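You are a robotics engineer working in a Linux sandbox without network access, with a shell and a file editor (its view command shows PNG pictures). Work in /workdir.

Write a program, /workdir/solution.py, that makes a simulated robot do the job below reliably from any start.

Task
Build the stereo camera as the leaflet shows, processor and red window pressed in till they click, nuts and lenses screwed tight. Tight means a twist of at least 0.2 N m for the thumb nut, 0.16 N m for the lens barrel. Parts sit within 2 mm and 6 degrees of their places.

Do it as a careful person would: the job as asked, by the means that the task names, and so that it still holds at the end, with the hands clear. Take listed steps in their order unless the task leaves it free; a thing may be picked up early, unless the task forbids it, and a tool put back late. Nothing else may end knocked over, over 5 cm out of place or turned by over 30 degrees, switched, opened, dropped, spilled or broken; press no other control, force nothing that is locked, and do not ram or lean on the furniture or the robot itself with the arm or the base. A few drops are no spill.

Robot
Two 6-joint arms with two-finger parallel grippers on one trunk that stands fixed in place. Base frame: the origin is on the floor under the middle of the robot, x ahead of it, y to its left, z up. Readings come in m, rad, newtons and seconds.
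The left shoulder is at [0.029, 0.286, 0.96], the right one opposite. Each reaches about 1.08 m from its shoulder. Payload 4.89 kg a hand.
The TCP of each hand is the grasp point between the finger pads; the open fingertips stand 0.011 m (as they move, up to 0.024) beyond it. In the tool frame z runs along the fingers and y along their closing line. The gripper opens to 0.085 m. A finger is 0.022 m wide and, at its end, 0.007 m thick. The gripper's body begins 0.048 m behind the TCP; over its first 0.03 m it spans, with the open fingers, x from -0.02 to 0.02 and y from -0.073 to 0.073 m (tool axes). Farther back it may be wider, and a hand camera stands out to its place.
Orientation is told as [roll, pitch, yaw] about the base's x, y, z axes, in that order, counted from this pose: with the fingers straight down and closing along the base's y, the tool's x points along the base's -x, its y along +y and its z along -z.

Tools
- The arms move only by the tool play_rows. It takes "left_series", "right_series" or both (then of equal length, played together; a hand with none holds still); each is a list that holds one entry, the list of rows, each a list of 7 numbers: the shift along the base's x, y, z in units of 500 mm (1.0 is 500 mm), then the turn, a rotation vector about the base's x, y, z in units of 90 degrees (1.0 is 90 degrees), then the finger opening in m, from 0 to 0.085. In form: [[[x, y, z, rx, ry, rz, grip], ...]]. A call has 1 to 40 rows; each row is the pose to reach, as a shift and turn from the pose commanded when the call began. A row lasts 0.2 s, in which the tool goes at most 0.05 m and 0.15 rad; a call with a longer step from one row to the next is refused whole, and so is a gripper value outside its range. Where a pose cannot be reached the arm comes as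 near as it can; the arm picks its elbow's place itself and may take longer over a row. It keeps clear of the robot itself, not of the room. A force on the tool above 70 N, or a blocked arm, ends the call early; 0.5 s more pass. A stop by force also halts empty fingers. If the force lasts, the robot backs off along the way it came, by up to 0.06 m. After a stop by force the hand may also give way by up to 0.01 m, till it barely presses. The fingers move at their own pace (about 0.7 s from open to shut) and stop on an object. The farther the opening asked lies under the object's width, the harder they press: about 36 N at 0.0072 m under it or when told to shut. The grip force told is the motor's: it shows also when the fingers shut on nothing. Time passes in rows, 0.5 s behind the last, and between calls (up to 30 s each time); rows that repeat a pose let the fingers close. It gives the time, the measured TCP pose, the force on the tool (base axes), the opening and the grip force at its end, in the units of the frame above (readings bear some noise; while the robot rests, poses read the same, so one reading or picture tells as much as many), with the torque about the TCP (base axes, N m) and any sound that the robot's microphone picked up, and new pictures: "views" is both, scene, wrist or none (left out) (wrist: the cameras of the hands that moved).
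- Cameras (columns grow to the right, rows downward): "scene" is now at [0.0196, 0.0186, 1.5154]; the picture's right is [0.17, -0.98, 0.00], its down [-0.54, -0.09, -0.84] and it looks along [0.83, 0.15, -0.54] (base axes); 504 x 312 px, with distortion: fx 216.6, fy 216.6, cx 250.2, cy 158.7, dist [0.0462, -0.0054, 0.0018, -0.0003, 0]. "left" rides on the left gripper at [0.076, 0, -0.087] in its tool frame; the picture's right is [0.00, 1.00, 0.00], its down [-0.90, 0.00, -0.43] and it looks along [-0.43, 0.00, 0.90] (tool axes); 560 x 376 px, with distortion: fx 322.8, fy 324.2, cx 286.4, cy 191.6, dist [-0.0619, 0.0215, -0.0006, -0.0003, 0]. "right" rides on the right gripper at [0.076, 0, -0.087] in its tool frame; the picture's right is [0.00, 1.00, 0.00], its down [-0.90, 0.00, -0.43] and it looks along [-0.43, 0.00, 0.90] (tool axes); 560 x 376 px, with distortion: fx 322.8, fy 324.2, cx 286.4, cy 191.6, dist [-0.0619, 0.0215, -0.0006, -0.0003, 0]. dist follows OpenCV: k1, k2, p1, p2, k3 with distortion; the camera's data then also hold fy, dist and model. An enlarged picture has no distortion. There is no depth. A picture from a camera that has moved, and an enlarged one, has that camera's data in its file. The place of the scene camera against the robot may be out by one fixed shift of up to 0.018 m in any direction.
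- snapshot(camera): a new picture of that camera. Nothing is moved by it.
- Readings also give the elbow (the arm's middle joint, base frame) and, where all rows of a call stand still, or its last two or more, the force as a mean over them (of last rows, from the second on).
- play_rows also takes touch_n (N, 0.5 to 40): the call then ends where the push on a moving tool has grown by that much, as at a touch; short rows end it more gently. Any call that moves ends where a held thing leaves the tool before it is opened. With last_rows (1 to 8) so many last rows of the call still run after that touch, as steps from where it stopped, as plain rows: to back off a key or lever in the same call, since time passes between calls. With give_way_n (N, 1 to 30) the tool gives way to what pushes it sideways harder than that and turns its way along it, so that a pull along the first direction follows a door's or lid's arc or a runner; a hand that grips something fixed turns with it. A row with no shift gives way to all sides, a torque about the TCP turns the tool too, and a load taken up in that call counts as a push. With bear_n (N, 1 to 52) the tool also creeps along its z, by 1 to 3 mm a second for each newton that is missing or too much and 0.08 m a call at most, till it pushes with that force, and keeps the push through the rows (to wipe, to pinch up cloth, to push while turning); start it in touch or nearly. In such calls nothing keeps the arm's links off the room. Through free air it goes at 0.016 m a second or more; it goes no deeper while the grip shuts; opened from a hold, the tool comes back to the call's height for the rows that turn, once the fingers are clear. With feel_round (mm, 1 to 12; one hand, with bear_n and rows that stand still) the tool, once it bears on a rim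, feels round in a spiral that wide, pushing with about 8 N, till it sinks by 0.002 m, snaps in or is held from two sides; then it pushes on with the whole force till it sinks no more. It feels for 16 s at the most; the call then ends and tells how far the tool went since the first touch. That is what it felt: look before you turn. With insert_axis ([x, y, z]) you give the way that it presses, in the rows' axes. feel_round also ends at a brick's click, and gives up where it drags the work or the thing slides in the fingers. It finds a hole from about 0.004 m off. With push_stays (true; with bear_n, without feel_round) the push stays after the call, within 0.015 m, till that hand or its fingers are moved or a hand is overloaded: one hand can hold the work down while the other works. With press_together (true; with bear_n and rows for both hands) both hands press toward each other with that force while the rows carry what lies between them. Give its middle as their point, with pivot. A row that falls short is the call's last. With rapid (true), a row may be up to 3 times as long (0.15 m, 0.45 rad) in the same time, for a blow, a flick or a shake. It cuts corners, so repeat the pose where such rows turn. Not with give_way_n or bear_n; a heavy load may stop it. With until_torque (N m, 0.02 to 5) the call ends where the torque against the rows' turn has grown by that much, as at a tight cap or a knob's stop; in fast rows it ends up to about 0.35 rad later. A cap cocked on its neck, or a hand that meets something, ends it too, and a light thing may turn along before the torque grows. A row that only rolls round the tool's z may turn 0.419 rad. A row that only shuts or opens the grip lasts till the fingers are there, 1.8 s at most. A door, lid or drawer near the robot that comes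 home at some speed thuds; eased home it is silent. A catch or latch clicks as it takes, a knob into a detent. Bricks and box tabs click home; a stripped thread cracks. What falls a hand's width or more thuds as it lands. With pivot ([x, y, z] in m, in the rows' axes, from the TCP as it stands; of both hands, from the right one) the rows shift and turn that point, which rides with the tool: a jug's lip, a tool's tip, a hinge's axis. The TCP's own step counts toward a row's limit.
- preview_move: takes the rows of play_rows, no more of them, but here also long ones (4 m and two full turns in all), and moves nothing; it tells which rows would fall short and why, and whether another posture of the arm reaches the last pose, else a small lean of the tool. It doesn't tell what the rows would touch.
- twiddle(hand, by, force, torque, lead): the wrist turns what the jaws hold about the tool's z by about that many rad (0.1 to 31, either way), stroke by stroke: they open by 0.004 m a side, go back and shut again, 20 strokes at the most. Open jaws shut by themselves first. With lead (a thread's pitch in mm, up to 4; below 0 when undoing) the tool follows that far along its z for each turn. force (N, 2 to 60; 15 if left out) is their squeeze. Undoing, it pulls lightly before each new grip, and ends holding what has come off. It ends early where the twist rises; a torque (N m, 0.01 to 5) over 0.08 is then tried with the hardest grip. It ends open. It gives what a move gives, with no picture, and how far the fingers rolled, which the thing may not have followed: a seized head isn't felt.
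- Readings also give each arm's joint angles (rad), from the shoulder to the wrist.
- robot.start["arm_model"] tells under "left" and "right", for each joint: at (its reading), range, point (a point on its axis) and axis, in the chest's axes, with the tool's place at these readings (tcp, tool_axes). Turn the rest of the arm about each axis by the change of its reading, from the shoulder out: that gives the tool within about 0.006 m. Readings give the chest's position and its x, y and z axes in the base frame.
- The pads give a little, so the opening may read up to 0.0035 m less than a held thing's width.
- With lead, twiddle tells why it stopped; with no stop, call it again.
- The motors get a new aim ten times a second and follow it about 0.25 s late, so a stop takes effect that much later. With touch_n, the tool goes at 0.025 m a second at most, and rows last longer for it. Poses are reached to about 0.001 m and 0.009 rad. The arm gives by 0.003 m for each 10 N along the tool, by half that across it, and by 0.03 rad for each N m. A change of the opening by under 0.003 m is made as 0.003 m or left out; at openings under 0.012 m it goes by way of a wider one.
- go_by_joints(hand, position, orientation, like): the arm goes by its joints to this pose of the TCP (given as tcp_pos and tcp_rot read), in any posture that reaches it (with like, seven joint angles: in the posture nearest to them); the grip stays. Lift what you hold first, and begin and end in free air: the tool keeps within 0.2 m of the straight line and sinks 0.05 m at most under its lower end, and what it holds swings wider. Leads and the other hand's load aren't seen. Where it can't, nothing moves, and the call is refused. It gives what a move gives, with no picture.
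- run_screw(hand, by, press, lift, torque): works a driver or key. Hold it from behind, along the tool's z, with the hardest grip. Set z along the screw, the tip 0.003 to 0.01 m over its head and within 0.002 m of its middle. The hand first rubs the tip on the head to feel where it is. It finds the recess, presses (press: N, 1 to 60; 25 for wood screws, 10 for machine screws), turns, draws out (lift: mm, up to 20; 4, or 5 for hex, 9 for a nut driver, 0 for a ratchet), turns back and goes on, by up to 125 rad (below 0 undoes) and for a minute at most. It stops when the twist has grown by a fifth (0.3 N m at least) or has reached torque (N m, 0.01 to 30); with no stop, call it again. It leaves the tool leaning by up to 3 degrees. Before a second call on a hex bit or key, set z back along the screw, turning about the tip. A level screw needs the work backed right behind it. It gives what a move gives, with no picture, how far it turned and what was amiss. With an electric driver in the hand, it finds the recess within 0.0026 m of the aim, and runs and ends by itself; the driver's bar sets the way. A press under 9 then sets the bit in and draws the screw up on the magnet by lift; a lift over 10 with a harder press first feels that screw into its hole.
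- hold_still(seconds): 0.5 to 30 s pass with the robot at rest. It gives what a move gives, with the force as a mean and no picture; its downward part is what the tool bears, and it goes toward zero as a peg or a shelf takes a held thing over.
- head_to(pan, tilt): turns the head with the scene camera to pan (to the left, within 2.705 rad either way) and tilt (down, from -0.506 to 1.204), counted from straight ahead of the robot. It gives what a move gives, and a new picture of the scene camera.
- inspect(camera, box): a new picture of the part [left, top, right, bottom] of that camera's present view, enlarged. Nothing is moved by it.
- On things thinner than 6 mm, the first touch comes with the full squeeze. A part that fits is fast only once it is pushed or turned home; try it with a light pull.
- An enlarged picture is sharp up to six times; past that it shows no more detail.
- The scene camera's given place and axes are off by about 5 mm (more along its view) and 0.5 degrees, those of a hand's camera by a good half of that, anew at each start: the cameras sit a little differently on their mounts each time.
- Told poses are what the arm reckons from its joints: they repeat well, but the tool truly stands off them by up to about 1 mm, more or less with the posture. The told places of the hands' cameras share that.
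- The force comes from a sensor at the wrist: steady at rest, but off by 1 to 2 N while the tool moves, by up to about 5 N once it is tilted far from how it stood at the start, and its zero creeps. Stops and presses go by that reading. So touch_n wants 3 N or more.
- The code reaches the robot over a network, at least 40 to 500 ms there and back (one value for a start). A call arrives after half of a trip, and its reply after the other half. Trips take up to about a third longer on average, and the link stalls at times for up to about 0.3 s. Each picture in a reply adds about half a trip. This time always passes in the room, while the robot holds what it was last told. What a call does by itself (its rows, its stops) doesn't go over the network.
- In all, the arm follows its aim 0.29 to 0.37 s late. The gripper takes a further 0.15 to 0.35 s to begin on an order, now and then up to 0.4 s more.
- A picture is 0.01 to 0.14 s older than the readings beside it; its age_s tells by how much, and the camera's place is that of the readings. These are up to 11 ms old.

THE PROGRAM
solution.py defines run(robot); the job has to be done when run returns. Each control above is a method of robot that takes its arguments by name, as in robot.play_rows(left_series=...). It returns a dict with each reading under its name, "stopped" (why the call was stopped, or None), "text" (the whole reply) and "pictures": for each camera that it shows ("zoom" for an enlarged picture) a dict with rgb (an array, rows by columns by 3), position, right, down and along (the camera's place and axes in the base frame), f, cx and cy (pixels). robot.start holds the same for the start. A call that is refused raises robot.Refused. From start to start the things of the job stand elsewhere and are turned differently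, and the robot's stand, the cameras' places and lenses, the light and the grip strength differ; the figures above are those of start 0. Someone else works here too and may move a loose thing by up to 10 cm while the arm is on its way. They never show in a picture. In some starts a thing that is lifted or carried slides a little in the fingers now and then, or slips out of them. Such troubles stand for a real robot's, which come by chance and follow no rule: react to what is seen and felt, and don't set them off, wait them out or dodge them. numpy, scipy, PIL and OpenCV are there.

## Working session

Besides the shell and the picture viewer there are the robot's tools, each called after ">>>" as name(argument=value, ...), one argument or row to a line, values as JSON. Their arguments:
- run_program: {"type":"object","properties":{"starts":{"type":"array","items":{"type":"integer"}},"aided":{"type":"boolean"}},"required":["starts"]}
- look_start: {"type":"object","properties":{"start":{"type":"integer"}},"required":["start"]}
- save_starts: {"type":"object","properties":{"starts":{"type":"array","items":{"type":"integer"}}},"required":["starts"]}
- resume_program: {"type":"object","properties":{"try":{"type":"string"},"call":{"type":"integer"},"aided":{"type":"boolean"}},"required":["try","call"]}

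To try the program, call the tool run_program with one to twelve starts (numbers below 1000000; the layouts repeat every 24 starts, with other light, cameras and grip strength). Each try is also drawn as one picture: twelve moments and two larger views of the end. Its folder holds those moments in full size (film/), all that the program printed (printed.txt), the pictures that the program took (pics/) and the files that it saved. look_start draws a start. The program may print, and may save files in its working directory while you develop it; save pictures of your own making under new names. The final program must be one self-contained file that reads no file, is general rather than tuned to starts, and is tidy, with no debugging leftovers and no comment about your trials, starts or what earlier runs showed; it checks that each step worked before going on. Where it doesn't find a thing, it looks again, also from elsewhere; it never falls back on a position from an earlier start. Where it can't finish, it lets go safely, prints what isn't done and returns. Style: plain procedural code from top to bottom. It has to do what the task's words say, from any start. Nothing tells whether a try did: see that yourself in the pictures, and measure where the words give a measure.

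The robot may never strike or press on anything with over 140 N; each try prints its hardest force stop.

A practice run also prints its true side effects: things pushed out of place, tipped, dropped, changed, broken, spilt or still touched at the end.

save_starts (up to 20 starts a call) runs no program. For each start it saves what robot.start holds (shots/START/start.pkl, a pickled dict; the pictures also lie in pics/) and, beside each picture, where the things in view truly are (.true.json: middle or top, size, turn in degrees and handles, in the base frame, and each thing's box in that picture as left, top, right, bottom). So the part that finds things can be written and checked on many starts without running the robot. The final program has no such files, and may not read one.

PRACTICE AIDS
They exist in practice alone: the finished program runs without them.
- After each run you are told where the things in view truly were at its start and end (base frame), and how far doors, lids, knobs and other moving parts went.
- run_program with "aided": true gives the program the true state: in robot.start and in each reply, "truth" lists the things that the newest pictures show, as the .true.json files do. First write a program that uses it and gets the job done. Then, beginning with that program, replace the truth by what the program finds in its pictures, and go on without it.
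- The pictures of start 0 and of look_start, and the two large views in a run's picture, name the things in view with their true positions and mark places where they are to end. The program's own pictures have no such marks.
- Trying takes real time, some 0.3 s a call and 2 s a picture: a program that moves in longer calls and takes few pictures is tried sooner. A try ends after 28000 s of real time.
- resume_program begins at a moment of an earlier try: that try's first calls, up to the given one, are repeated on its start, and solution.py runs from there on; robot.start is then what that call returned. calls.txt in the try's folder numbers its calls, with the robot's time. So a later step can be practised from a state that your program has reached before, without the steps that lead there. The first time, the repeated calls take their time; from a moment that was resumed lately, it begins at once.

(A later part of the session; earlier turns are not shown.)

>>> run_program(
  starts=[1,8,9],
  aided=true,
)

```text
start 1: the program ran to its end; ended at 1000 s after 578 calls; force stops 0; side effects: none; picture: runs/024_start1/film.png
truly, at the start (base frame, m): back plate middle [0.824, 0.114, 0.752], turned -92.0 degrees; sensor board middle [0.69, 0.43, 0.747], turned 9.0 degrees; filter cell middle [0.728, 0.194, 0.747], turned 159.0 degrees; sensor board middle [0.851, -0.348, 0.747], turned 51.0 degrees; filter cell middle [0.951, 0.18, 0.747], turned -95.0 degrees; dot projector middle [0.786, -0.074, 0.752], turned -148.0 degrees; front cover middle [0.987, -0.105, 0.757], turned 82.0 degrees; processor module middle [0.879, 0.302, 0.749], turned -22.0 degrees; thumb nut middle [1.026, 0.199, 0.747], turned -89.0 degrees; thumb nut middle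 [0.738, -0.195, 0.747], turned -108.0 degrees; projector window middle [0.711, -0.121, 0.748], turned -135.0 degrees; lens barrel middle [0.836, 0.474, 0.756], turned -33.0 degrees; lens barrel middle [0.706, 0.07, 0.756], turned 74.0 degrees
truly, at the end (base frame, m): back plate middle [0.81, 0.115, 0.752], turned -100.0 degrees; sensor board middle [0.8, 0.061, 0.759], turned -101.0 degrees; filter cell middle [0.799, 0.061, 0.768], turned 118.0 degrees; sensor board middle [0.82, 0.169, 0.759], turned 80.0 degrees; filter cell middle [0.82, 0.17, 0.768], turned -106.0 degrees; dot projector middle [0.807, 0.098, 0.762], turned 142.0 degrees; front cover middle [0.81, 0.115, 0.767], turned -100.0 degrees; processor module middle [0.813, 0.134, 0.762], turned -102.0 degrees; thumb nut middle [0.83, 0.227, 0.762], turned -115.0 degrees; thumb nut middle [0.789, 0.004, 0.762], turned -92.0 degrees; projector window middle [0.807, 0.097, 0.786], turned 170.0 degrees; lens barrel middle [0.82, 0.169, 0.796], turned -48.0 degrees; lens barrel middle [0.8, 0.061, 0.796], turned 66.0 degrees
The stereo camera is built.

start 8: the program ran to its end; ended at 1616 s after 889 calls; force stops 0; side effects: none; picture: runs/024_start8/film.png
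truly, at the start (base frame, m): back plate middle [0.792, 0.06, 0.752], turned 88.0 degrees; sensor board middle [0.796, 0.305, 0.747], turned 91.0 degrees; filter cell middle [0.782, 0.248, 0.747], turned -80.0 degrees; sensor board middle [0.712, 0.049, 0.747], turned -76.0 degrees; filter cell middle [0.932, -0.122, 0.747], turned 160.0 degrees; dot projector middle [0.761, -0.113, 0.752], turned -24.0 degrees; front cover middle [0.965, 0.091, 0.757], turned -69.0 degrees; processor module middle [0.897, 0.28, 0.749], turned 116.0 degrees; thumb nut middle [0.86, 0.164, 0.747], turned 69.0 degrees; thumb nut middle [0.873, -0.124, 0.747], turned -145.0 degrees; projector window middle [0.818, -0.293, 0.748], turned 47.0 degrees; lens barrel middle [0.77, 0.416, 0.756], turned 31.0 degrees; lens barrel middle [0.714, -0.063, 0.756], turned 150.0 degrees
truly, at the end (base frame, m): back plate middle [0.794, 0.059, 0.752], turned 88.0 degrees; sensor board middle [0.797, 0.114, 0.759], turned -92.0 degrees; filter cell middle [0.782, 0.248, 0.747], turned -80.0 degrees; sensor board middle [0.701, 0.02, 0.747], turned -2.0 degrees; dot projector middle [0.795, 0.076, 0.762], turned 34.0 degrees; front cover middle [0.965, 0.091, 0.757], turned -69.0 degrees; processor module middle [0.794, 0.04, 0.762], turned 89.0 degrees; thumb nut middle [0.86, 0.164, 0.747], turned 69.0 degrees; thumb nut middle [0.873, -0.124, 0.747], turned -145.0 degrees; projector window middle [0.818, -0.293, 0.748], turned 47.0 degrees; lens barrel middle [0.77, 0.416, 0.756], turned 31.0 degrees; lens barrel middle [0.714, -0.063, 0.756], turned 150.0 degrees
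Setback: the processor has slid in the fingers
Setback: the processor has slid in the fingers
Setback: the sensor board does not go into its place
Setback: the sensor board does not go into its place
Setback: the sensor board does not go into its place
Setback: the sensor board does not go into its place
Setback: the sensor board does not go into its place
Setback: the sensor board is not where it was
Setback: the sensor board does not go into its place
Setback: the sensor board does not go into its place
Setback: the sensor board does not go into its place
Setback: the sensor board does not go into its place
Setback: the sensor board does not go into its place
Setback: the sensor board does not go into its place
Setback: the sensor board does not go into its place
Setback: the sensor board does not go into its place
Not done: sensor board, filter cell, filter cell, front cover, thumb nut, thumb nut, red window, lens barrel, lens barrel

start 9: the program ran to its end; ended at 1064 s after 578 calls; force stops 0; side effects: none; picture: runs/024_start9/film.png
truly, at the start (base frame, m): back plate middle [0.741, 0.107, 0.752], turned 108.0 degrees; sensor board middle [0.658, 0.349, 0.747], turned 149.0 degrees; filter cell middle [0.707, -0.108, 0.747], turned 146.0 degrees; sensor board middle [0.716, -0.256, 0.747], turned 27.0 degrees; filter cell middle [0.762, -0.065, 0.747], turned 15.0 degrees; dot projector middle [0.687, -0.168, 0.752], turned -116.0 degrees; front cover middle [0.943, 0.31, 0.757], turned -71.0 degrees; processor module middle [0.799, 0.437, 0.749], turned 163.0 degrees; thumb nut middle [0.744, 0.393, 0.747], turned -108.0 degrees; thumb nut middle [0.634, 0.072, 0.747], turned 158.0 degrees; projector window middle [0.853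, -0.178, 0.748], turned 58.0 degrees; lens barrel middle [0.727, 0.298, 0.756], turned 163.0 degrees; lens barrel middle [0.964, 0.127, 0.756], turned 47.0 degrees
truly, at the end (base frame, m): back plate middle [0.665, 0.109, 0.752], turned 67.0 degrees; sensor board middle [0.687, 0.159, 0.759], turned 67.0 degrees; front cover middle [0.665, 0.11, 0.767], turned 67.0 degrees; processor module middle [0.658, 0.092, 0.762], turned 66.0 degrees; thumb nut middle [0.622, 0.005, 0.762], turned -148.0 degrees; thumb nut middle [0.709, 0.214, 0.762], turned 68.0 degrees; projector window middle [0.672, 0.126, 0.786], turned 96.0 degrees; lens barrel middle [0.687, 0.16, 0.796], turned 152.0 degrees; lens barrel middle [0.644, 0.059, 0.796], turned 57.0 degrees
Setback: the back plate is not where it was
Setback: the front cover is not where it was
The stereo camera is built.
```

```bash
cd /workdir; ls runs | tail -3
```

```text
024_start1
024_start8
024_start9
```

```bash
cd /workdir; ls; wc -l src/*.py; ls runs | tail -8; cat src/00_head.py src/10_models.py
```

```text
dev
mos.py
pics
runs
shots
solution.py
src
src_old1
start0
trace.txt
  103 src/00_head.py
  181 src/10_models.py
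   88 src/20_vision.py
  122 src/30_arm.py
  104 src/40_look.py
   84 src/45_survey.py
  171 src/50_plan.py
   94 src/60_handle.py
  261 src/70_build.py
 1208 total
020_start11
021_start11
022_start11
023_start1
023_start8
024_start1
024_start8
024_start9
"""Builds the stereo camera of the leaflet.

Lengths are in mm, angles in rad, and a pose is a 4 x 4 matrix in the robot's base frame.
"""
from functools import cache

import cv2
import numpy as np
from numpy import pi
from numpy.linalg import inv, norm
from scipy.ndimage import gaussian_filter1d
from scipy.spatial.transform import Rotation

X, Y, Z = np.eye(3)
DOWN = np.diag([-1.0, 1.0, -1.0, 1.0])
SIDES = {"left": 1, "right": -1}
TABLE = 740

bench = {}      # the robot, its newest readings and what is known of the table
hands = {}      # for each hand: its camera, the opening asked of it and what it holds
things = []     # the parts that were found: kind, pose and, once built in, the seat on the back plate


class Setback(Exception):
    """A step did not go as it should."""


# ---------------------------------------------------------------- Geometry

def frame(shift=(0, 0, 0), turn=(0, 0, 0)):
    pose = np.eye(4)
    pose[:3, :3] = Rotation.from_rotvec(turn).as_matrix()
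    pose[:3, 3] = shift
    return pose


def carry(pose, points):
    return np.asarray(points, float) @ pose[:3, :3].T + pose[:3, 3]


def twist(pose):
    """The shift and the rotation vector of a pose."""
    return np.r_[pose[:3, 3], Rotation.from_matrix(pose[:3, :3]).as_rotvec()]


def raised(pose, height):
    return frame(height * Z) @ pose


def yaw_of(pose):
    return np.arctan2(pose[1, 0], pose[0, 0])


def upright(pose, height):
    """The same place and yaw, but level and at this height."""
    return frame((*pose[:2, 3], height), yaw_of(pose) * Z)


def wrap(angle):
    return (angle + pi) % (2 * pi) - pi


def grid(spans, step):
    """The points of a grid that reaches so far to either side along each axis."""
    axes = [step * np.arange(-(span // step), span // step + 1) for span in spans]
    return np.stack(np.meshgrid(*axes), -1).reshape(-1, len(spans))


def block(sx, sy, low, high, at=(0, 0), radius=0):
    """An upright convex solid, as the planes that bound it: a box, grown sideways by a radius."""
    angles = np.arange(16) * pi / 8
    normals = np.column_stack([np.cos(angles), np.sin(angles)])
    reach = np.abs(normals) @ [sx / 2, sy / 2] + radius + normals @ at
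    walls = np.column_stack([normals, np.zeros(16), -reach])
    return np.vstack([walls, [0, 0, 1, -high], [0, 0, -1, low]])


def drum(radius, low, high, at=(0, 0)):
    return block(0, 0, low, high, at, radius)


def posed(solids, pose, grow=0):
    """The solids in a pose, with their walls moved out by grow; their ends only ever move in."""
    solids = np.asarray(solids) @ inv(pose)
    solids[..., 3] -= np.r_[np.full(16, grow), min(grow, 0), min(grow, 0)]
    return solids


def heights_over(solids, points):
    """For each solid, plane and point: how far the point lies outside the plane."""
    return solids[..., :3] @ points.T + solids[..., 3:]


def hidden(points, eye, solids):
    """Which points the solids hide from the eye."""
    start = heights_over(solids, points)
    change = heights_over(solids, eye[None]) - start
    crossing = -start / np.where(np.abs(change) < 1e-9, 1e-9, change)
    enter = np.where(change <= -1e-9, crossing, 0).max(1)
    leave = np.where(change > -1e-9, crossing, 1).min(1)
    return (enter < leave).any(0)


# ---------------------------------------------------------------- What the parts look like
# An edge is sampled as rows of five vectors: the point, the edge's direction, the way out of the
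# part, the way it has to face the camera to be seen, and the tint that is stronger inside than outside.

LIGHT = np.ones(3) / 3
DARK = -LIGHT
RED = np.array([1, -1, 0])
GOLD = np.array([0.7, 0.3, -1])
GREEN = np.array([-1, 1.5, -0.7])
BLUE = np.array([-1, -0.2, 1.1])
PURPLE = np.array([0.4, -1.1, 0.6])
VIOLET = np.array([-0.3, -0.9, 1])
GREY = np.array([1.2, -1.4, 0.5])
REDDER, GREENER, BLUER = np.eye(3)
NEAR, FAR = 1, -1


def ring(radius, z, tint, at=(0, 0), side=0, hole=False):
    count = int(np.clip(5 * radius, 20, 60))
    angles = (np.arange(count) + 0.5) * 2 * pi / count
    radial = np.column_stack([np.cos(angles), np.sin(angles), np.zeros(count)])
    out = -radial if hole else radial
    return np.stack([radial * radius + [*at, z], np.cross(Z, radial), out, side * out, np.tile(tint, (count, 1))], 1)


def line(start, end, out, tint, side=0, step=2.0):
    start, end = np.array(start, float), np.array(end, float)
    length = norm(end - start)
    count = max(2, round(length / step))
    points = start + np.outer((np.arange(count) + 0.5) / count, end - start)
    vectors = (end - start) / length, out, side * out, tint
    return np.stack([points, *(np.tile(vector, (count, 1)) for vector in vectors)], 1)


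def rectangle(sx, sy, z, tint, at=(0, 0), side=0, step=2.0, trim=1.0):
    lines = []
    for out, along, across, length in ((X, Y, sx, sy), (-X, Y, sx, sy), (Y, X, sy, sx), (-Y, X, sy, sx)):
        middle, half = [*at, z] + out * across / 2, along * (length / 2 - trim)
        lines.append(line(middle - half, middle + half, out, tint, side, step))
    return np.concatenate(lines)


def plate_edges():
    edges = [rectangle(257.7, 57, 9, GREY, step=4, trim=3),
             ring(10.48, 17.2, DARK, (18, 0), FAR), ring(10.48, 10, DARK, (18, 0), NEAR),
             rectangle(18, 32, 11.25, DARK, (-19, 0), FAR), rectangle(18, 32, 10, DARK, (-19, 0), NEAR)]
    for s in (1, -1):
        edges += [rectangle(30.3, 30.3, 11.1, VIOLET, (55 * s, 0), FAR, trim=3),
                  rectangle(30.3, 30.3, 10, DARK, (55 * s, 0), NEAR, trim=3)]
        for z, side in ((10, NEAR), (16.35, FAR)):
            edges += [line((13.7 * s - 19, -10, z), (13.7 * s - 19, 10, z), s * X, DARK, side),
                      line((-24, 21.7 * s, z), (-14, 21.7 * s, z), s * Y, DARK, side)]
    return edges


def plate_solids():
    solids = [block(258, 58, 0, 9), drum(10.5, 9, 17.2, (18, 0))]
    for s in (1, -1):
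        solids += [drum(3, 9, 24, (113 * s, 0)), block(2.2, 23, 9, 16.3, (12.6 * s - 19, 0)),
                   block(13, 2.2, 9, 16.3, (-19, 20.6 * s))]
        solids += [drum(1.5, 9, 18, (x + 16.5 * s, 16.5 * s)) for x in (55, -55)]
    return solids


def processor_edges():
    edges = [rectangle(22.37, 37.8, 1.6, PURPLE, side=FAR), rectangle(22.37, 37.8, 0, PURPLE, side=NEAR)]
    for fin in range(-2, 3):
        for s in (1, -1):
            x = 3.57 * fin + 0.82 * s
            tint, side, step = (PURPLE, FAR, 2) if abs(fin + s) == 3 else (REDDER, 0, 4)
            edges += [line((x, -11, 18.15), (x, 11, 18.15), s * X, tint, side, step),
                      line((3.57 * fin - 0.4, 13 * s, 18.15), (3.57 * fin + 0.4, 13 * s, 18.15), s * Y, PURPLE, FAR)]
    return edges


def cover_edges():
    edges = [rectangle(160.2, 53.4, 27.9, BLUE, side=FAR, step=5, trim=4),
             rectangle(159.2, 52.3, 0, BLUE, side=NEAR, step=5, trim=4)]
    for x, outer, inner, top in ((55, 16.74, 12.6, 34.5), (-55, 16.74, 12.6, 34.5), (18, 10.94, 7.18, 31.5)):
        edges += [ring(outer, top, REDDER, (x, 0)), ring(inner, top - 0.6, REDDER, (x, 0), NEAR, hole=True),
                  ring(inner + 0.4, top, REDDER, (x, 0), FAR, hole=True)]
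    for s in (1, -1):
        edges.append(ring(3.53, 4.3, BLUER, (113 * s, 0), hole=True))
        for z, side in ((4.3, FAR), (0, NEAR)):
            edges.append(line((127 * s, -12, z), (127 * s, 12, z), s * X, BLUE, side))
            edges += [line((90 * s, 13.9 * t, z), (125 * s, 13.9 * t, z), t * Y, BLUE, side, 3) for t in (1, -1)]
    return edges


def part(name, edges, solids, radius, height, period, width, grip_at, grip_yaws=np.arange(24) * pi / 12):
    """The period is the turn after which the part is the same again: 0 for a round one. It is held
    across its width, with the fingertips at the height grip_at and the tool at one of the yaws."""
    return {"name": name, "edges": np.concatenate(edges), "solids": np.array(solids), "radius": radius,
            "height": height, "period": period, "width": width, "grip_at": grip_at, "grip_yaws": grip_yaws}


PARTS = {
    "plate": part("back plate", plate_edges(), plate_solids(), 132, 24, 2 * pi, 58, 2, (0, pi)),
    "processor": part("processor", processor_edges(), [block(22, 38, 0, 1.6), block(16, 26, 0, 18)],
                      22, 18.5, pi, 16, 7.5, (pi / 2, -pi / 2)),
    "projector": part("dot projector",
                      [ring(7.07, 22.5, GOLD, side=FAR), ring(6.98, 0.2, GOLD, side=NEAR),
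                       ring(3.97, 24.1, GOLD, hole=True)],
                      [drum(7, 0, 24)], 7, 24, 0, 14, 10),
    "board": part("sensor board",
                  [rectangle(40.63, 40.63, 1.6, GREEN, side=FAR), rectangle(40.83, 40.83, 0, GREEN, side=NEAR),
                   ring(12.5, 13.1, -GREENER, side=FAR), ring(12.5, 1.6, -GREENER, side=NEAR),
                   ring(3.1, 1.65, RED, (16.53, 16.53)), ring(3.1, 1.65, RED, (-16.53, -16.53))],
                  [block(41, 41, 0, 1.6), drum(12.5, 0, 13.4)], 29, 13.6, pi, 25, 4),
    "filter": part("filter cell",
                   [ring(9.06, 12.75, RED, side=FAR), ring(8.96, 0.56, RED, side=NEAR),
                    ring(6.55, 13.4, RED, hole=True)],
                   [drum(9, 0, 13.5)], 9, 14, 0, 18, 7),
    "cover": part("front cover", cover_edges(),
                  [block(160, 54, 0, 28.5), block(254, 28, 0, 4.3), drum(16.7, 0, 34.5, (55, 0)),
                   drum(16.7, 0, 34.5, (-55, 0)), drum(11, 0, 31.5, (18, 0))],
                  128, 35, 2 * pi, 54, 6, (0, pi)),
    "nut": part("thumb nut",
                [ring(12.24, 15.18, GREY, side=FAR), ring(12.82, 14.8, GREY, side=NEAR),
                 ring(3.49, 15, LIGHT, side=FAR, hole=True), ring(3.49, 14.6, LIGHT, side=NEAR, hole=True)],
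                [drum(8, 0, 5), drum(12.8, 5, 14.8)], 13, 15, 0, 25.5, 4),
    "window": part("red window",
                   [ring(11.03, 14.3, RED, side=FAR), ring(11, 3.82, RED, side=NEAR), ring(6.98, 16.1, RED, hole=True)],
                   [drum(7, 0, 4), drum(11, 4, 15)], 11, 16, 0, 22, 7),
    "lens": part("lens barrel",
                 [ring(15.4, 32.7, DARK, side=FAR), ring(15.96, 6, DARK, side=NEAR),
                  ring(15.73, 28.95, LIGHT, side=NEAR), ring(15.73, 30.45, DARK, side=NEAR)],
                 [drum(12.5, 0, 6), drum(16, 6, 27), drum(15.4, 6, 32.7)], 16.5, 33, 0, 32.6, 17.5),
}


# The leaflet's steps. For each: the part, its place along the back plate, and heights above the table of its
# underside: where it clears what it goes into, under which it has found its way in, where it comes to
# rest, and where it is home.
STEPS = [dict(zip(("kind", "x", "over", "entered", "rest", "home"), step)) for step in (
    ("processor", -19, 19.5, 15.2, 13.1, 12),
    ("projector", 18, 20.5, 14.5, 10, 10),
    ("board", 55, 21, 16, 12, 12),
    ("board", -55, 21, 16, 12, 12),
    ("filter", 55, 28.5, 23.3, 21.1, 21.1),
    ("filter", -55, 28.5, 23.3, 21.1, 21.1),
    ("cover", 0, 38, 20, 10, 10),
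    ("nut", 113, 27, 22.8, 21.3, 14.3),
    ("nut", -113, 27, 22.8, 21.3, 14.3),
    ("window", 18, 44.5, 40.5, 38.6, 37.5),
    ("lens", 55, 47.5, 43.8, 42.5, 38.5),
    ("lens", -55, 47.5, 43.8, 42.5, 38.5))]
PRESSED = {"processor": 18.4, "window": 16}     # the height of the face to press on
SCREWED = {"nut": 0.2, "lens": 0.16}            # the twist that counts as tight, in N m
PITCH = 1


def tip_reach(opening):
    """How far the fingertips stand beyond the TCP."""
    return np.interp(opening, [20, 40, 60, 72, 85], [24.2, 22.6, 19.0, 15.7, 10.95])


def finger_edges(opening):
    tip, inner = tip_reach(opening), opening / 2
    edges = []
    for s in (1, -1):
        edges += [line((10.95, s * (inner + 1.55), tip - 36), (10.95, s * (inner + 1.55), tip - 8), -s * Y, LIGHT),
                  line((10.95, s * (inner + 6.58), tip - 33), (10.95, s * (inner + 6.58), tip - 13), s * Y, LIGHT),
                  line((-10.95, s * inner, tip - 36), (-10.95, s * inner, tip - 8), -s * Y, DARK),
                  line((-4, s * inner, tip), (4, s * inner, tip), -s * Y, DARK, step=1.3),
                  line((9.5, s * (inner + 1.5), tip - 1.28), (9.5, s * (inner + 5.8), tip - 1.28), Z, DARK, step=0.5),
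                  line((10.95, s * (inner + 2.2), tip - 37.4), (10.95, s * (inner + 5.8), tip - 37.4), -Z, LIGHT,
                       step=0.7)]
    return np.concatenate(edges)


def finger_boxes(opening):
    """The fingers and their knuckles, as boxes from corner to corner in the tool's frame."""
    tip, inner = tip_reach(opening), opening / 2
    return [((-width, s * inner, tip - back), (width, s * (inner + thick), tip - front))
            for width, thick, front, back in ((11, 6.5, 0, 6.5), (11, 13, 6.5, 38), (14, 27, 38, 65)) for s in (1, -1)]


BODY_BOXES = [((-20, -73, -78), (20, 73, -48)), ((-45, -45, -200), (45, 45, -78)), ((40, -30, -130), (100, 30, -72))]
```

```bash
cd /workdir; cat src/20_vision.py src/30_arm.py src/40_look.py
```

```text
# ---------------------------------------------------------------- Measuring a part by its edges

def project(view, points):
    """Where points show in a view, and how far off they are."""
    seen = carry(inv(view["pose"]), points)
    depth = np.maximum(seen[..., 2], 1.0)
    return view["centre"] + view["f"] * seen[..., :2] / depth[..., None], depth


def sample(image, at):
    return cv2.remap(image, at.astype(np.float32), None, cv2.INTER_LINEAR, borderMode=cv2.BORDER_REPLICATE)


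def outline(edges, pose, view):
    """Where the edges show in a view, and the outward normal of each there."""
    at, along, out = (project(view, carry(pose, edges[:, 0] + step))[0]
                      for step in (0, 0.1 * edges[:, 1], 0.1 * edges[:, 2]))
    normal = (along - at)[:, ::-1] * [1, -1]
    normal *= (np.sign(np.sum(normal * (out - at), 1)) / (norm(normal, axis=1) + 1e-12))[:, None]
    return at, normal


def in_sight(edges, pose, view, solids):
    """The edges that face the camera, lie in the picture and are not behind one of the solids."""
    points, eye = carry(pose, edges[:, 0]), view["pose"][:3, 3]
    rays = (eye - points) @ pose[:3, :3]
    facing = np.sum(edges[:, 3] * rays, 1) > 0.03 * norm(rays, axis=1)
    at = project(view, points)[0]
    inside = np.all((at > 6) & (at < np.array(view["image"].shape[1::-1]) - 7), 1)
    return edges[(facing | ~edges[:, 3].any(1)) & inside & ~hidden(points, eye, solids)]


def search(sights, poses, shifts, grain):
    """Of these poses, each moved by each shift, the one whose edges agree best with the views."""
    scores = np.tile(-0.3 * norm(shifts, axis=1), (len(poses), 1))
    for view, edges in sights:
        scale = view["f"] / project(view, carry(poses[0], edges[:, 0].mean(0)))[1]
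        image = cv2.GaussianBlur(view["image"], (0, 0), max(0.4 * grain * scale, 0.3))
        for score, pose in zip(scores, poses):
            across = outline(edges, pose, view)[1] * max(0.7 * grain * scale, 1)
            at = project(view, carry(pose, edges[:, 0]) + shifts[:, None])[0]
            contrast = sample(image, at - across) - sample(image, at + across)
            score += np.tanh(np.einsum("snc,nc->sn", contrast, edges[:, 4]) / 25).sum(1)
    best_pose, best_shift = np.unravel_index(scores.argmax(), scores.shape)
    return frame(shifts[best_shift]) @ poses[best_pose]


def match(view, edges, pose, reach):
    """Looks across each edge for its step in the picture: gives the points, their pixels and their normals."""
    at, normal = outline(edges, pose, view)
    span = reach * view["f"] / np.median(project(view, carry(pose, edges[:, 0]))[1])
    steps = 0.5 * np.arange(-int(2 * span) - 5, int(2 * span) + 6)
    profiles = np.einsum("nsc,nc->ns", sample(view["image"], at[:, None] + steps[:, None] * normal[:, None]),
                         edges[:, 4])
    slope = -8 * gaussian_filter1d(profiles, 2.0, axis=1, order=1, mode="nearest")
    before, here, after = slope[:, :-2], slope[:, 1:-1], slope[:, 2:]
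    merit = np.where((here >= before) & (here > after), here, 0) * np.exp(-0.5 * (steps[1:-1] / (0.8 * span + 1)) ** 2)
    offset = steps[1:-1] + 0.25 * (before - after) / np.minimum(before - 2 * here + after, -1e-9)
    offset = np.take_along_axis(offset, merit.argmax(1)[:, None], 1)
    found = merit.max(1) > 3
    return edges[found, 0], (at + offset * normal)[found], normal[found]


def fit(sights, pose, slack, prior):
    """Fits the pose to the views, within the slack (three shifts, three turns) of the prior one.
    Gives the pose and the share of the edges that were found where it puts them."""
    slack = np.array(slack, float)
    pixel = max(project(view, pose[:3, 3])[1] / view["f"] for view, _ in sights)
    tolerance = max(0.3, 0.9 * pixel)
    for reach in tolerance * np.array([5, 3.3, 2, 1.3]):
        matches = [(view, *match(view, edges, pose, reach)) for view, edges in sights]
        for _ in range(4):
            slopes, misses = [], []
            for view, points, pixels, normals in matches:
                to_camera = inv(view["pose"]) @ pose
                seen = carry(to_camera, points)
                ray = seen[:, :2] / seen[:, 2:]
                misses.append(np.sum((ray - (pixels - view["centre"]) / view["f"]) * normals, 1) * seen[:, 2])
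                push = np.column_stack([normals, -np.sum(normals * ray, 1)]) @ to_camera[:3, :3]
                slopes.append(np.hstack([push, np.cross(points, push)]))
            slopes, misses = np.concatenate(slopes), np.concatenate(misses)
            weighted = slopes.T / (tolerance * (1 + (4 * misses / reach) ** 2)) ** 2
            step = np.linalg.solve(weighted @ slopes + np.diag(slack ** -2),
                                   -weighted @ misses - twist(inv(prior) @ pose) / slack ** 2)
            pose = pose @ frame(step[:3], step[3:])
    return pose, np.sum(np.abs(misses) < tolerance) / sum(len(edges) for _, edges in sights)


# ---------------------------------------------------------------- Moving the arms

def call(control, **arguments):
    try:
        reply = getattr(bench["robot"], control)(**arguments)
    except bench["robot"].Refused as refusal:
        raise Setback(f"{control} was refused: {refusal}")
    sounds = reply["text"].partition("heard:")[2]
    bench["clicked"] |= "snap" in sounds or "click" in sounds
    if "left_tcp_pos" in reply:
        bench["readings"] = reply
        for hand, state in hands.items():
            if state["load"]:
                state["load"]["pose"] = tool(hand) @ state["in_hand"]
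    return reply


def reading(hand, name):
    return np.array(bench["readings"][f"{hand}_{name}"], float)


def gap_of(hand):
    return 1000 * reading(hand, "opening")


def tool(hand):
    turn = Rotation.from_euler("xyz", reading(hand, "tcp_rot")).as_rotvec()
    return frame(1000 * reading(hand, "tcp_pos"), turn) @ DOWN


def aim(hand):
    """The pose last commanded, from which rows are counted."""
    return hands[hand]["aim"]


def posture(hand, pose):
    """For a pose of the tool: how far the arm stays short of its full stretch, its heading and the wrist's roll."""
    wrist = carry(pose, -242 * Z) - hands[hand]["shoulder"]
    heading = np.arctan2(wrist[1], wrist[0]) + SIDES[hand] * np.arcsin(134 / max(norm(wrist[:2]), 134))
    across = np.array([-np.sin(heading), np.cos(heading), 0])
    link = np.cross(pose[:3, 2], across)
    link /= norm(link)
    stretch = norm(wrist - 100 * link - (wrist @ across) * across)
    return 816.8 - stretch, heading, np.arctan2(-link @ pose[:3, 1], -link @ pose[:3, 0])


def coordinates(hand, pose):
    """A pose as place, lean and yaw, with the yaw counted the way that the wrist can get there."""
    axis = np.cross(-Z, pose[:3, 2])
    lean = axis * np.arccos(min(-pose[2, 2], 1.0)) / (norm(axis) + 1e-12)
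    _, heading, roll = posture(hand, pose)
    yaw = heading + roll + wrap(yaw_of(frame(turn=-lean) @ pose @ DOWN) - heading - roll)
    return np.r_[pose[:3, 3], lean, yaw]


def play(hand, poses, **options):
    """Takes the tool through the poses, a row each."""
    start = aim(hand)
    rows = [[*(pose - start)[:3, 3] / 500, *twist(pose @ inv(start))[3:] / (pi / 2), hands[hand]["opening"] / 1000]
            for pose in poses]
    reply = call("play_rows", **{f"{hand}_series": [rows]}, **options)
    told, real, stopped = poses[-1].copy(), tool(hand), reply["stopped"]
    if norm(twist(told @ inv(real))[3:]) > 0.03 or stopped and "row's line" not in stopped:
        told = real
    miss = (real - told)[:3, 3]
    told[:3, 3] += miss * np.where(np.abs(miss) > 1.3, 1, 0.3)
    hands[hand]["aim"] = told
    load = hands[hand]["load"]
    if load and ("left the tool" in (stopped or "") or gap_of(hand) < PARTS[load["kind"]]["width"] - 5):
        let_go(hand, FINGER_ROOM)
        forget(load)
        raise Setback(f"the {PARTS[load['kind']]['name']} slipped out of the fingers")
    return reply


def move(hand, goal, pace=45, **options):
    """Goes straight to the goal, by at most pace mm a row, and tells whether nothing stopped it."""
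    start, end = coordinates(hand, aim(hand)), coordinates(hand, goal)
    way = end - start
    count = int(max(norm(way[:3]) / pace, (norm(way[3:6]) + abs(way[6])) / 0.13)) + 1
    speeds = np.r_[0.25, 0.6, np.ones(count - 1), 0.5, 0.15] if count > 1 and pace > 10 else np.ones(count)
    stations = start + np.outer(np.r_[np.cumsum(speeds) / speeds.sum(), 1], way)
    poses = [frame(station[:3], station[3:6]) @ frame(turn=station[6] * Z) @ DOWN for station in stations]
    calls = int(max(len(poses) / 40, abs(way[6]) / 2.4)) + 1
    for rows in np.array_split(np.array(poses), calls):
        if play(hand, rows, **options)["stopped"]:
            return False
    return True


def set_fingers(hand, opening):
    hands[hand]["opening"] = float(np.clip(opening, 0, 85))
    play(hand, [aim(hand)] * 3)



def let_go(hand, room):
    load, hands[hand]["load"] = hands[hand]["load"], None
    set_fingers(hand, PARTS[load["kind"]]["width"] + room)


def bear(hand, force):
    """Pushes along the fingers with this force for a moment."""
    play(hand, [aim(hand)] * 10, bear_n=force)


def roll_of(hand):
    return posture(hand, tool(hand))[2]


def spin(hand, point, end, step=0.4, lead=0, **options):
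    """Rolls the wrist to the end, with the fingers straight down and the TCP at the point, which rises by the
    lead for each turn. Tells whether nothing stopped it."""
    start, heading = roll_of(hand), posture(hand, frame(point) @ DOWN)[1]
    rolls = np.r_[np.linspace(start, end, int(abs(end - start) / step) + 2)[1:], end]
    poses = [frame(point + lead * (roll - start) / (2 * pi) * Z, (heading + roll) * Z) @ DOWN for roll in rolls]
    for rows in np.array_split(np.array(poses), int(abs(end - start) / 2.9) + 1):
        if play(hand, rows, **options)["stopped"]:
            return False
    return True


# ---------------------------------------------------------------- Keeping track of the parts

def forget(thing):
    things[:] = [other for other in things if other is not thing]


def loose(kind):
    return [thing for thing in things if thing["kind"] == kind and thing["seat"] is None]


def built(kind, x):
    """The part of this kind that sits at this place along the back plate, if there is one."""
    return next((thing for thing in things if thing["kind"] == kind and thing["seat"] is not None
                 and abs(thing["seat"][0, 3] - x) < 10), None)


def update(thing, pose):
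    """Notes the thing's pose. The back plate and all that is built in go together."""
    thing["pose"] = pose
    if thing["seat"] is not None:
        bench["work"] = pose @ inv(thing["seat"])
        for other in things:
            if other["seat"] is not None:
                other["pose"] = bench["work"] @ other["seat"]


def solids_around(*but):
    solids = [posed(PARTS[thing["kind"]]["solids"], thing["pose"]) for thing in things
              if not any(thing is other for other in but)]
    return np.concatenate([np.zeros((0, 18, 4)), *solids])


# ---------------------------------------------------------------- Looking closely

def camera_of(hand):
    return {"pose": tool(hand) @ hands[hand]["mount"], "f": hands[hand]["f"], "centre": hands[hand]["centre"]}


def zoom(hand, point, radius):
    """An enlarged view from the hand's camera that shows at least the radius around the point."""
    camera, size = camera_of(hand), hands[hand]["size"]
    at, depth = project(camera, point)
    half = size * np.clip(radius * camera["f"] / depth / size[1], 1 / 12, 1 / 2)
    at = np.clip(at, half, size - half)
    picture = call("inspect", camera=hand, box=[int(edge) for edge in (*at - half, *at + half)])["pictures"]["zoom"]
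    return {"image": cv2.GaussianBlur(picture["rgb"].astype(np.float32), (0, 0), 0.8), "pose": camera["pose"],
            "f": picture["f"], "centre": np.array([picture["cx"], picture["cy"]])}


def close_up(hand, thing, margin):
    model = PARTS[thing["kind"]]
    radius = min(model["radius"] + model["height"] / 4 + margin, 70)
    return zoom(hand, carry(thing["pose"], model["height"] / 2 * Z), radius)


def calibrate(hand):
    """Finds how the camera really sits on the hand, from where it sees the open fingers, and tells whether it could."""
    pose, edges = tool(hand), finger_edges(gap_of(hand))
    views = [zoom(hand, carry(pose, (0, 46 * s, -8)), 24) for s in (1, -1)]
    sights = [(view, in_sight(edges, pose, view, np.zeros((0, 1, 4)))) for view in views]
    shifts = grid((8, 8, 16), 1) @ views[0]["pose"][:3, :3].T
    seen = search([(view, edges[::2]) for view, edges in sights], [pose], shifts, 1)
    seen, share = fit(sights, seen, (10, 10, 10, 0.01, 0.01, 0.01), seen)
    if share > 0.7:
        hands[hand]["mount"] = inv(seen) @ views[0]["pose"]
    return share > 0.7


def sighting(hand, thing, pose, view):
    """The view, with those edges of the thing that it should show."""
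    model = PARTS[thing["kind"]]
    fingers = [block(abs(b[0] - a[0]), abs(b[1] - a[1]), a[2], b[2], ((a[0] + b[0]) / 2, (a[1] + b[1]) / 2))
               for a, b in finger_boxes(gap_of(hand))]
    solids = [posed(model["solids"], pose, -0.7), posed(solids_around(thing), np.eye(4), 1.2),
              posed(fingers, tool(hand), 0.7)]
    return view, in_sight(model["edges"], pose, view, np.concatenate(solids))


def measure(hand, thing, view, pose, span, swing=0.1, rise=0.3, tilt=0.004):
    """Fits the thing to the view, after a search of span mm and swing rad around the pose. Rise and tilt tell
    how unsure its height and level are. Gives its pose and the share of the edges that bear it out."""
    swing = swing if PARTS[thing["kind"]]["period"] else 0
    slack = (3, 3, rise, tilt, tilt, 0.1 if swing else 1e-4)
    for grain in (4, 2, 1, 0):
        edges = sighting(hand, thing, pose, view)[1]
        if len(edges) < 12:
            return pose, 0
        if grain and span > grain ** 2 - 2:
            step = grain / norm(edges[:, 0, :2], axis=1).max()
            poses = [pose @ frame(turn=turn * Z) for turn in grid([swing], step)]
            pose = search([(view, edges[::grain])], poses, grid((span, span, 0), grain), grain)
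            span, swing = min(span, grain), min(swing, step)
    return fit([(view, edges)], pose, slack, pose)


def locate(hand, thing, view, span=8, swing=0.1):
    """Measures the thing near where it should stand, and tells whether it is there."""
    level = TABLE + thing["seat"][2, 3] if thing["seat"] is not None else thing["level"]
    pose, share = measure(hand, thing, view, upright(thing["pose"], level), span, swing)
    if share > 0.55:
        update(thing, pose)
    return share > 0.55
```

```bash
cd /workdir; cat src/45_survey.py src/50_plan.py
```

```text
# ---------------------------------------------------------------- Finding the parts on the table

CELL = 10
CELLS = np.stack(np.meshgrid(np.arange(400, 1200, CELL), np.arange(-700, 701, CELL), [TABLE], indexing="ij"), -1)[:, :, 0]


def off_table(image):
    """Which pixels do not show the table's green."""
    logs = np.log(image + 10)
    tint, light = logs[..., ::2] - logs[..., 1:2], logs[..., 1]
    green = (tint[..., 0] < -0.08) & (tint[..., 1] < 0) & (image[..., 1] > 50)
    if green.mean() < 0.02:
        return np.ones(green.shape, bool)
    return (norm(tint - np.median(tint[green], 0), axis=2) > 0.11) | (light < np.median(light[green]) - 0.8)


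def silhouette(view, thing, margin):
    points = PARTS[thing["kind"]]["edges"][:, 0]
    at, depth = project(view, carry(thing["pose"], np.vstack([points, points * [1, 1, 0]])))
    shape, hull = np.zeros(view["image"].shape[:2], np.uint8), cv2.convexHull(at.round().astype(np.int32))
    if depth.min() > 30:
        cv2.fillConvexPoly(shape, hull, 1)
        cv2.polylines(shape, [hull], True, 1, 1 + int(2 * margin * view["f"] / depth.mean()))
    return shape > 0


def on_level(view, pixels, level):
    """The points at this height that the pixels show."""
    rays = np.column_stack([(pixels - view["centre"]) / view["f"], np.ones(len(pixels))]) @ view["pose"][:3, :3].T
    return view["pose"][:3, 3] + rays * (level - view["pose"][2, 3]) / np.minimum(rays[:, 2:], -0.1)


def identify(hand, view, pixels):
    """The part that makes this blob in the view, if it is one."""
    points = on_level(view, pixels, TABLE + 10)
    middle, sides, angle = cv2.minAreaRect(points[:, :2].astype(np.float32))
    yaw, length = np.radians(angle) + (sides[0] < sides[1]) * pi / 2, max(sides)
    if 200 < length < 330 and min(sides) < 130:
        guesses = [(kind, yaw + flip, 0.1) for kind in ("plate", "cover") for flip in (0, pi)]
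    elif 10 < length < 85:
        guesses = [(kind, 0, pi / 2) for kind, model in PARTS.items() if 0.2 * length < model["radius"] < 1.2 * length]
    else:
        return None
    closer, middle = zoom(hand, (*middle, TABLE + 10), length / 2 + 12), project(view, (*middle, TABLE + 10))[0]
    best, found = 0.65, None
    for kind, yaw, swing in guesses:
        thing = {"kind": kind, "seat": None, "level": TABLE}
        guess = frame(on_level(view, middle[None], TABLE + PARTS[kind]["height"] / 2)[0], yaw * Z)
        thing["pose"], share = measure(hand, thing, closer, upright(guess, TABLE), 10, swing)
        if share > best:
            best, found = share, thing
    return found


def look_around(hand):
    """Brings what is known of the parts and of the bare table up to date with all that the hand's camera shows."""
    view = zoom(hand, tool(hand)[:3, 3], np.inf)
    taken = off_table(view["image"])
    for thing in [thing for thing in things if thing["seat"] is None and thing is not hands[hand]["load"]]:
        shape = silhouette(view, thing, 0)
        if shape.sum() > 30 and not shape[[0, -1]].any() and not shape[:, [0, -1]].any() and taken[shape].mean() < 0.15:
            forget(thing)
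    strange = np.zeros_like(taken)
    while True:
        for thing in things:
            taken &= ~silhouette(view, thing, 6)
        count, labels, boxes, _ = cv2.connectedComponentsWithStats((taken & ~strange).astype(np.uint8))
        whole = np.all((boxes[:, :2] > 0) & (boxes[:, :2] + boxes[:, 2:4] < taken.shape[::-1]), 1)
        blobs = [label for label in range(1, count) if whole[label] and boxes[label, 4] > 25]
        if not blobs:
            break
        blob = labels == max(blobs, key=lambda label: boxes[label, 4])
        found = identify(hand, view, np.argwhere(blob)[:, ::-1])
        if found and not any(norm((found["pose"] - thing["pose"])[:2, 3]) < 12 for thing in things):
            things.append(found)
        else:
            strange |= blob
    state = sample(np.where(strange, 1, np.where(taken, 0, 2)).astype(np.float32), project(view, CELLS)[0])
    at = project(view, CELLS)[0]
    shown = np.all((at > 2) & (at < np.array(taken.shape[::-1]) - 3), 2)
    bench["bare"][shown & (state == 2)] = True
    bench["bare"][shown & (state == 1)] = False


# ---------------------------------------------------------------- Choosing hand, hold and way

FINGER_ROOM = 16    # how much wider than a part the fingers come down around it
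RELEASE_ROOM = 6    # and how much wider they open to let go of it


def box_points(boxes, step):
    return np.concatenate([np.stack(np.meshgrid(*(np.linspace(a, b, int(abs(b - a) / step) + 2)
                                                  for a, b in zip(*box))), -1).reshape(-1, 3) for box in boxes])


@cache
def hand_points(opening):
    boxes = finger_boxes(opening)
    return np.vstack([box_points(boxes[:2], 4), box_points(boxes[2:], 8), box_points(BODY_BOXES, 15)])


def gaps(points, solids):
    """How far each solid lies from the nearest of the points."""
    return heights_over(solids, points).max(1).min(1)


def strain(hand, pose, opening, solids):
    """How awkward a pose of the tool is: infinite where the arm can't take it or the hand would touch something."""
    slack, _, roll = posture(hand, pose)
    slack = min(slack, posture(hand, raised(pose, 70))[0])
    if slack < 4 or abs(roll) > 2.85:
        return np.inf
    points = carry(pose, hand_points(opening))
    points = points[points[:, 2] < max(TABLE + 85, points[:, 2].min() + 1)]
    room = gaps(points, solids[gaps(pose[None, :3, 3], solids) < 170])
    if np.any(room < 0.5) or points[:, 2].min() < TABLE + 1:
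        return np.inf
    return 0.5 * abs(roll) + 20 / slack + np.sum(6 / (room[room < 12] + 2) - 6 / 14)


def holds(kind, pitch=0.0, roll=0.0):
    """The poses of the tool, in the part's frame, with which it can hold the part. To reach farther it can
    lean about its closing line (pitch) and across it (roll)."""
    model = PARTS[kind]
    height = 4 + 4 * np.sin(abs(pitch)) + (model["width"] / 2 + 2) * np.sin(abs(roll)) if pitch or roll else model["grip_at"]
    fingertip = frame((-7 * np.sign(pitch), 0, tip_reach(model["width"]))) @ DOWN
    return [frame((x, 0, height), yaw * Z) @ frame(turn=roll * X) @ frame(turn=pitch * Y) @ fingertip
            for yaw in model["grip_yaws"] for x in ((0, -25, 25) if model["radius"] > 100 else (0,))]


def takes(thing, start, room=FINGER_ROOM, leans=((0, 0),)):
    """The ways to take the thing at the start, the least awkward first: (cost, hand, hold)."""
    solids, opening = solids_around(thing), PARTS[thing["kind"]]["width"] + room
    ways = [(strain(hand, start @ hold, opening, solids) + 4 * abs(pitch) + 8 * abs(roll)
             + 0.04 * abs(carry(hold, 22 * Z)[0]), hand, hold)
            for pitch, roll in leans for hold in holds(thing["kind"], pitch, roll) for hand in SIDES]
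    return sorted((way for way in ways if way[0] < np.inf), key=lambda way: way[0])


def leaning_takes(thing):
    rolls = (0, 0.15, -0.15, 0.3, -0.3) if thing["kind"] in ("cover", "processor") else (0,)
    return takes(thing, thing["pose"], leans=[(pitch, roll) for pitch in grid([0.61], 0.15)[:, 0] for roll in rolls])


def alike(kind, pose):
    """The poses in which the part is the same as in this one."""
    return [pose @ frame(turn=turn * Z) for turn in np.arange(0, 2 * pi - 0.01, PARTS[kind]["period"] or pi / 12)]


def direct_way(thing, start, goal):
    """The least awkward way to take the thing from start to goal in one upright hold: (cost, hand, hold, goal)."""
    model, solids, ways = PARTS[thing["kind"]], solids_around(thing), []
    options = takes(thing, start)
    for side in SIDES:
        for cost, hand, hold in [option for option in options if option[1] == side][:24 if model["period"] else 3]:
            ways += [(cost + strain(hand, end @ hold, model["width"] + RELEASE_ROOM, solids)
                      + 0.15 * abs(coordinates(hand, end @ hold) - coordinates(hand, start @ hold))[6], hand, hold, end)
                     for end in alike(thing["kind"], goal)]
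    return min(ways, key=lambda way: way[0], default=(np.inf, None, None, None))


def stretch_left(hand, point):
    """How far the arm stays short of its full stretch with the fingers straight down over the point."""
    return posture(hand, frame((*point[:2], TABLE + 100)) @ DOWN)[0]


def free_spots(thing, toward):
    """Poses in which the thing would stand free on the table, the roomiest and least out of the way first."""
    model = PARTS[thing["kind"]]
    room = CELL * (cv2.distanceTransform(bench["bare"].astype(np.uint8), cv2.DIST_L2, 5) - 1)
    footprints = solids_around(thing)[:, :16]
    room = np.minimum(room, heights_over(footprints, CELLS.reshape(-1, 3)).max(1).min(0).reshape(room.shape))
    cells, spots = np.argwhere(room[::2, ::2] > 20) * 2, []
    places = CELLS[tuple(cells.T)]
    detour = norm(places - thing["pose"][:3, 3], axis=1) + 1.2 * norm(places - toward, axis=1)
    for turn in grid([pi / 2], pi / 12)[:, 0] if model["period"] else [0]:
        yaw = yaw_of(thing["pose"]) + turn
        rim = (carry(frame(turn=yaw * Z), model["edges"][::3, 0])[:, :2] / CELL).round().astype(int)
        covered = np.clip(cells[:, None] + np.unique(rim, axis=0), 0, np.array(room.shape) - 1)
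        clear = room[covered[..., 0], covered[..., 1]].min(1)
        spots += [(way / 100 + 60 / gap + abs(turn), place, yaw)
                  for way, gap, place in zip(detour, clear, places) if gap > 12]
    return (frame(place, yaw * Z) for _, place, yaw in sorted(spots, key=lambda spot: spot[0]))


def stopover(thing, hand, hold, toward, suits):
    """A free spot where this hold can set the thing down and that suits what is to come, if there is one."""
    solids, opening = solids_around(thing), PARTS[thing["kind"]]["width"] + FINGER_ROOM
    spots = (spot for spot in free_spots(thing, toward)
             if stretch_left(hand, spot[:3, 3]) > 20 and suits(spot) and strain(hand, spot @ hold, opening, solids) < 4)
    return next(spots, None)


# ---------------------------------------------------------------- Getting about

def clear_height(hand, goal):
    """The height of the TCP at which the hand and its load pass over all that is on the way to the goal."""
    start, load = tool(hand), hands[hand]["load"]
    way = np.linspace(start[:2, 3], goal[:2, 3], 30)
    leaning = max(start[2, 2], goal[2, 2]) > -0.99
    reach = max(160 if leaning else 70, PARTS[load["kind"]]["radius"] + 45 if load else 0)
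    tops = [thing["pose"][2, 3] + PARTS[thing["kind"]]["height"] for thing in things if thing is not load
            and gaps(np.c_[way, np.zeros(30)], posed(PARTS[thing["kind"]]["solids"], thing["pose"])[:, :16]).min() < reach]
    hang = start[2, 3] - load["pose"][2, 3] + (16 if leaning else 0) if load else 25
    return max(tops + [TABLE + 10]) + hang + (12 if load else 30)


def go(hand, goal, pace=45):
    """A move through free air, which nothing should stop."""
    if not move(hand, goal, pace):
        raise Setback(f"the {hand} arm was stopped: {bench['readings']['stopped']}")


def cross(hand, goal):
    """Goes up, across and down to the goal."""
    start, level = aim(hand), clear_height(hand, goal)
    pace = 18 if hands[hand]["load"] else 45
    if start[2, 3] < level - 1:
        go(hand, raised(start, level - start[2, 3]), pace)
    if goal[2, 3] < level - 1:
        go(hand, raised(goal, level - goal[2, 3]), pace)
    go(hand, goal, pace)


def park(hand):
    cross(hand, frame((470, 430 * SIDES[hand], TABLE + 230)) @ DOWN)
    hands[hand]["out"] = False


def travel(hand, goal):
    """Crosses to the goal once the other arm has made room."""
    for other in SIDES:
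        if other != hand and hands[other]["out"]:
            park(other)
    hands[hand]["out"] = True
    cross(hand, goal)


def rise_over(hand, x, y, height=260):
    """Takes the camera high over this place; far places are looked at from nearer by, with the hand leaning."""
    lean = 0.25 if x > 780 else 0
    travel(hand, frame((np.clip(x, 600, 820), y, TABLE + height), -lean * Y) @ DOWN)
    if hands[hand]["opening"] < 85:
        set_fingers(hand, 85)


def survey(shift=0, wanted=None):
    """Looks over the whole table within reach, or until a part of the wanted kind is found."""
    for hand in sorted(SIDES, key=lambda hand: not hands[hand]["out"]):
        for x, y in ((660, 400), (660, 230), (660, 70), (810, 70), (810, 230), (810, 400)):
            if not loose(wanted):
                rise_over(hand, x - shift / 4, SIDES[hand] * y + shift, 260 + abs(shift) / 2)
                look_around(hand)
```

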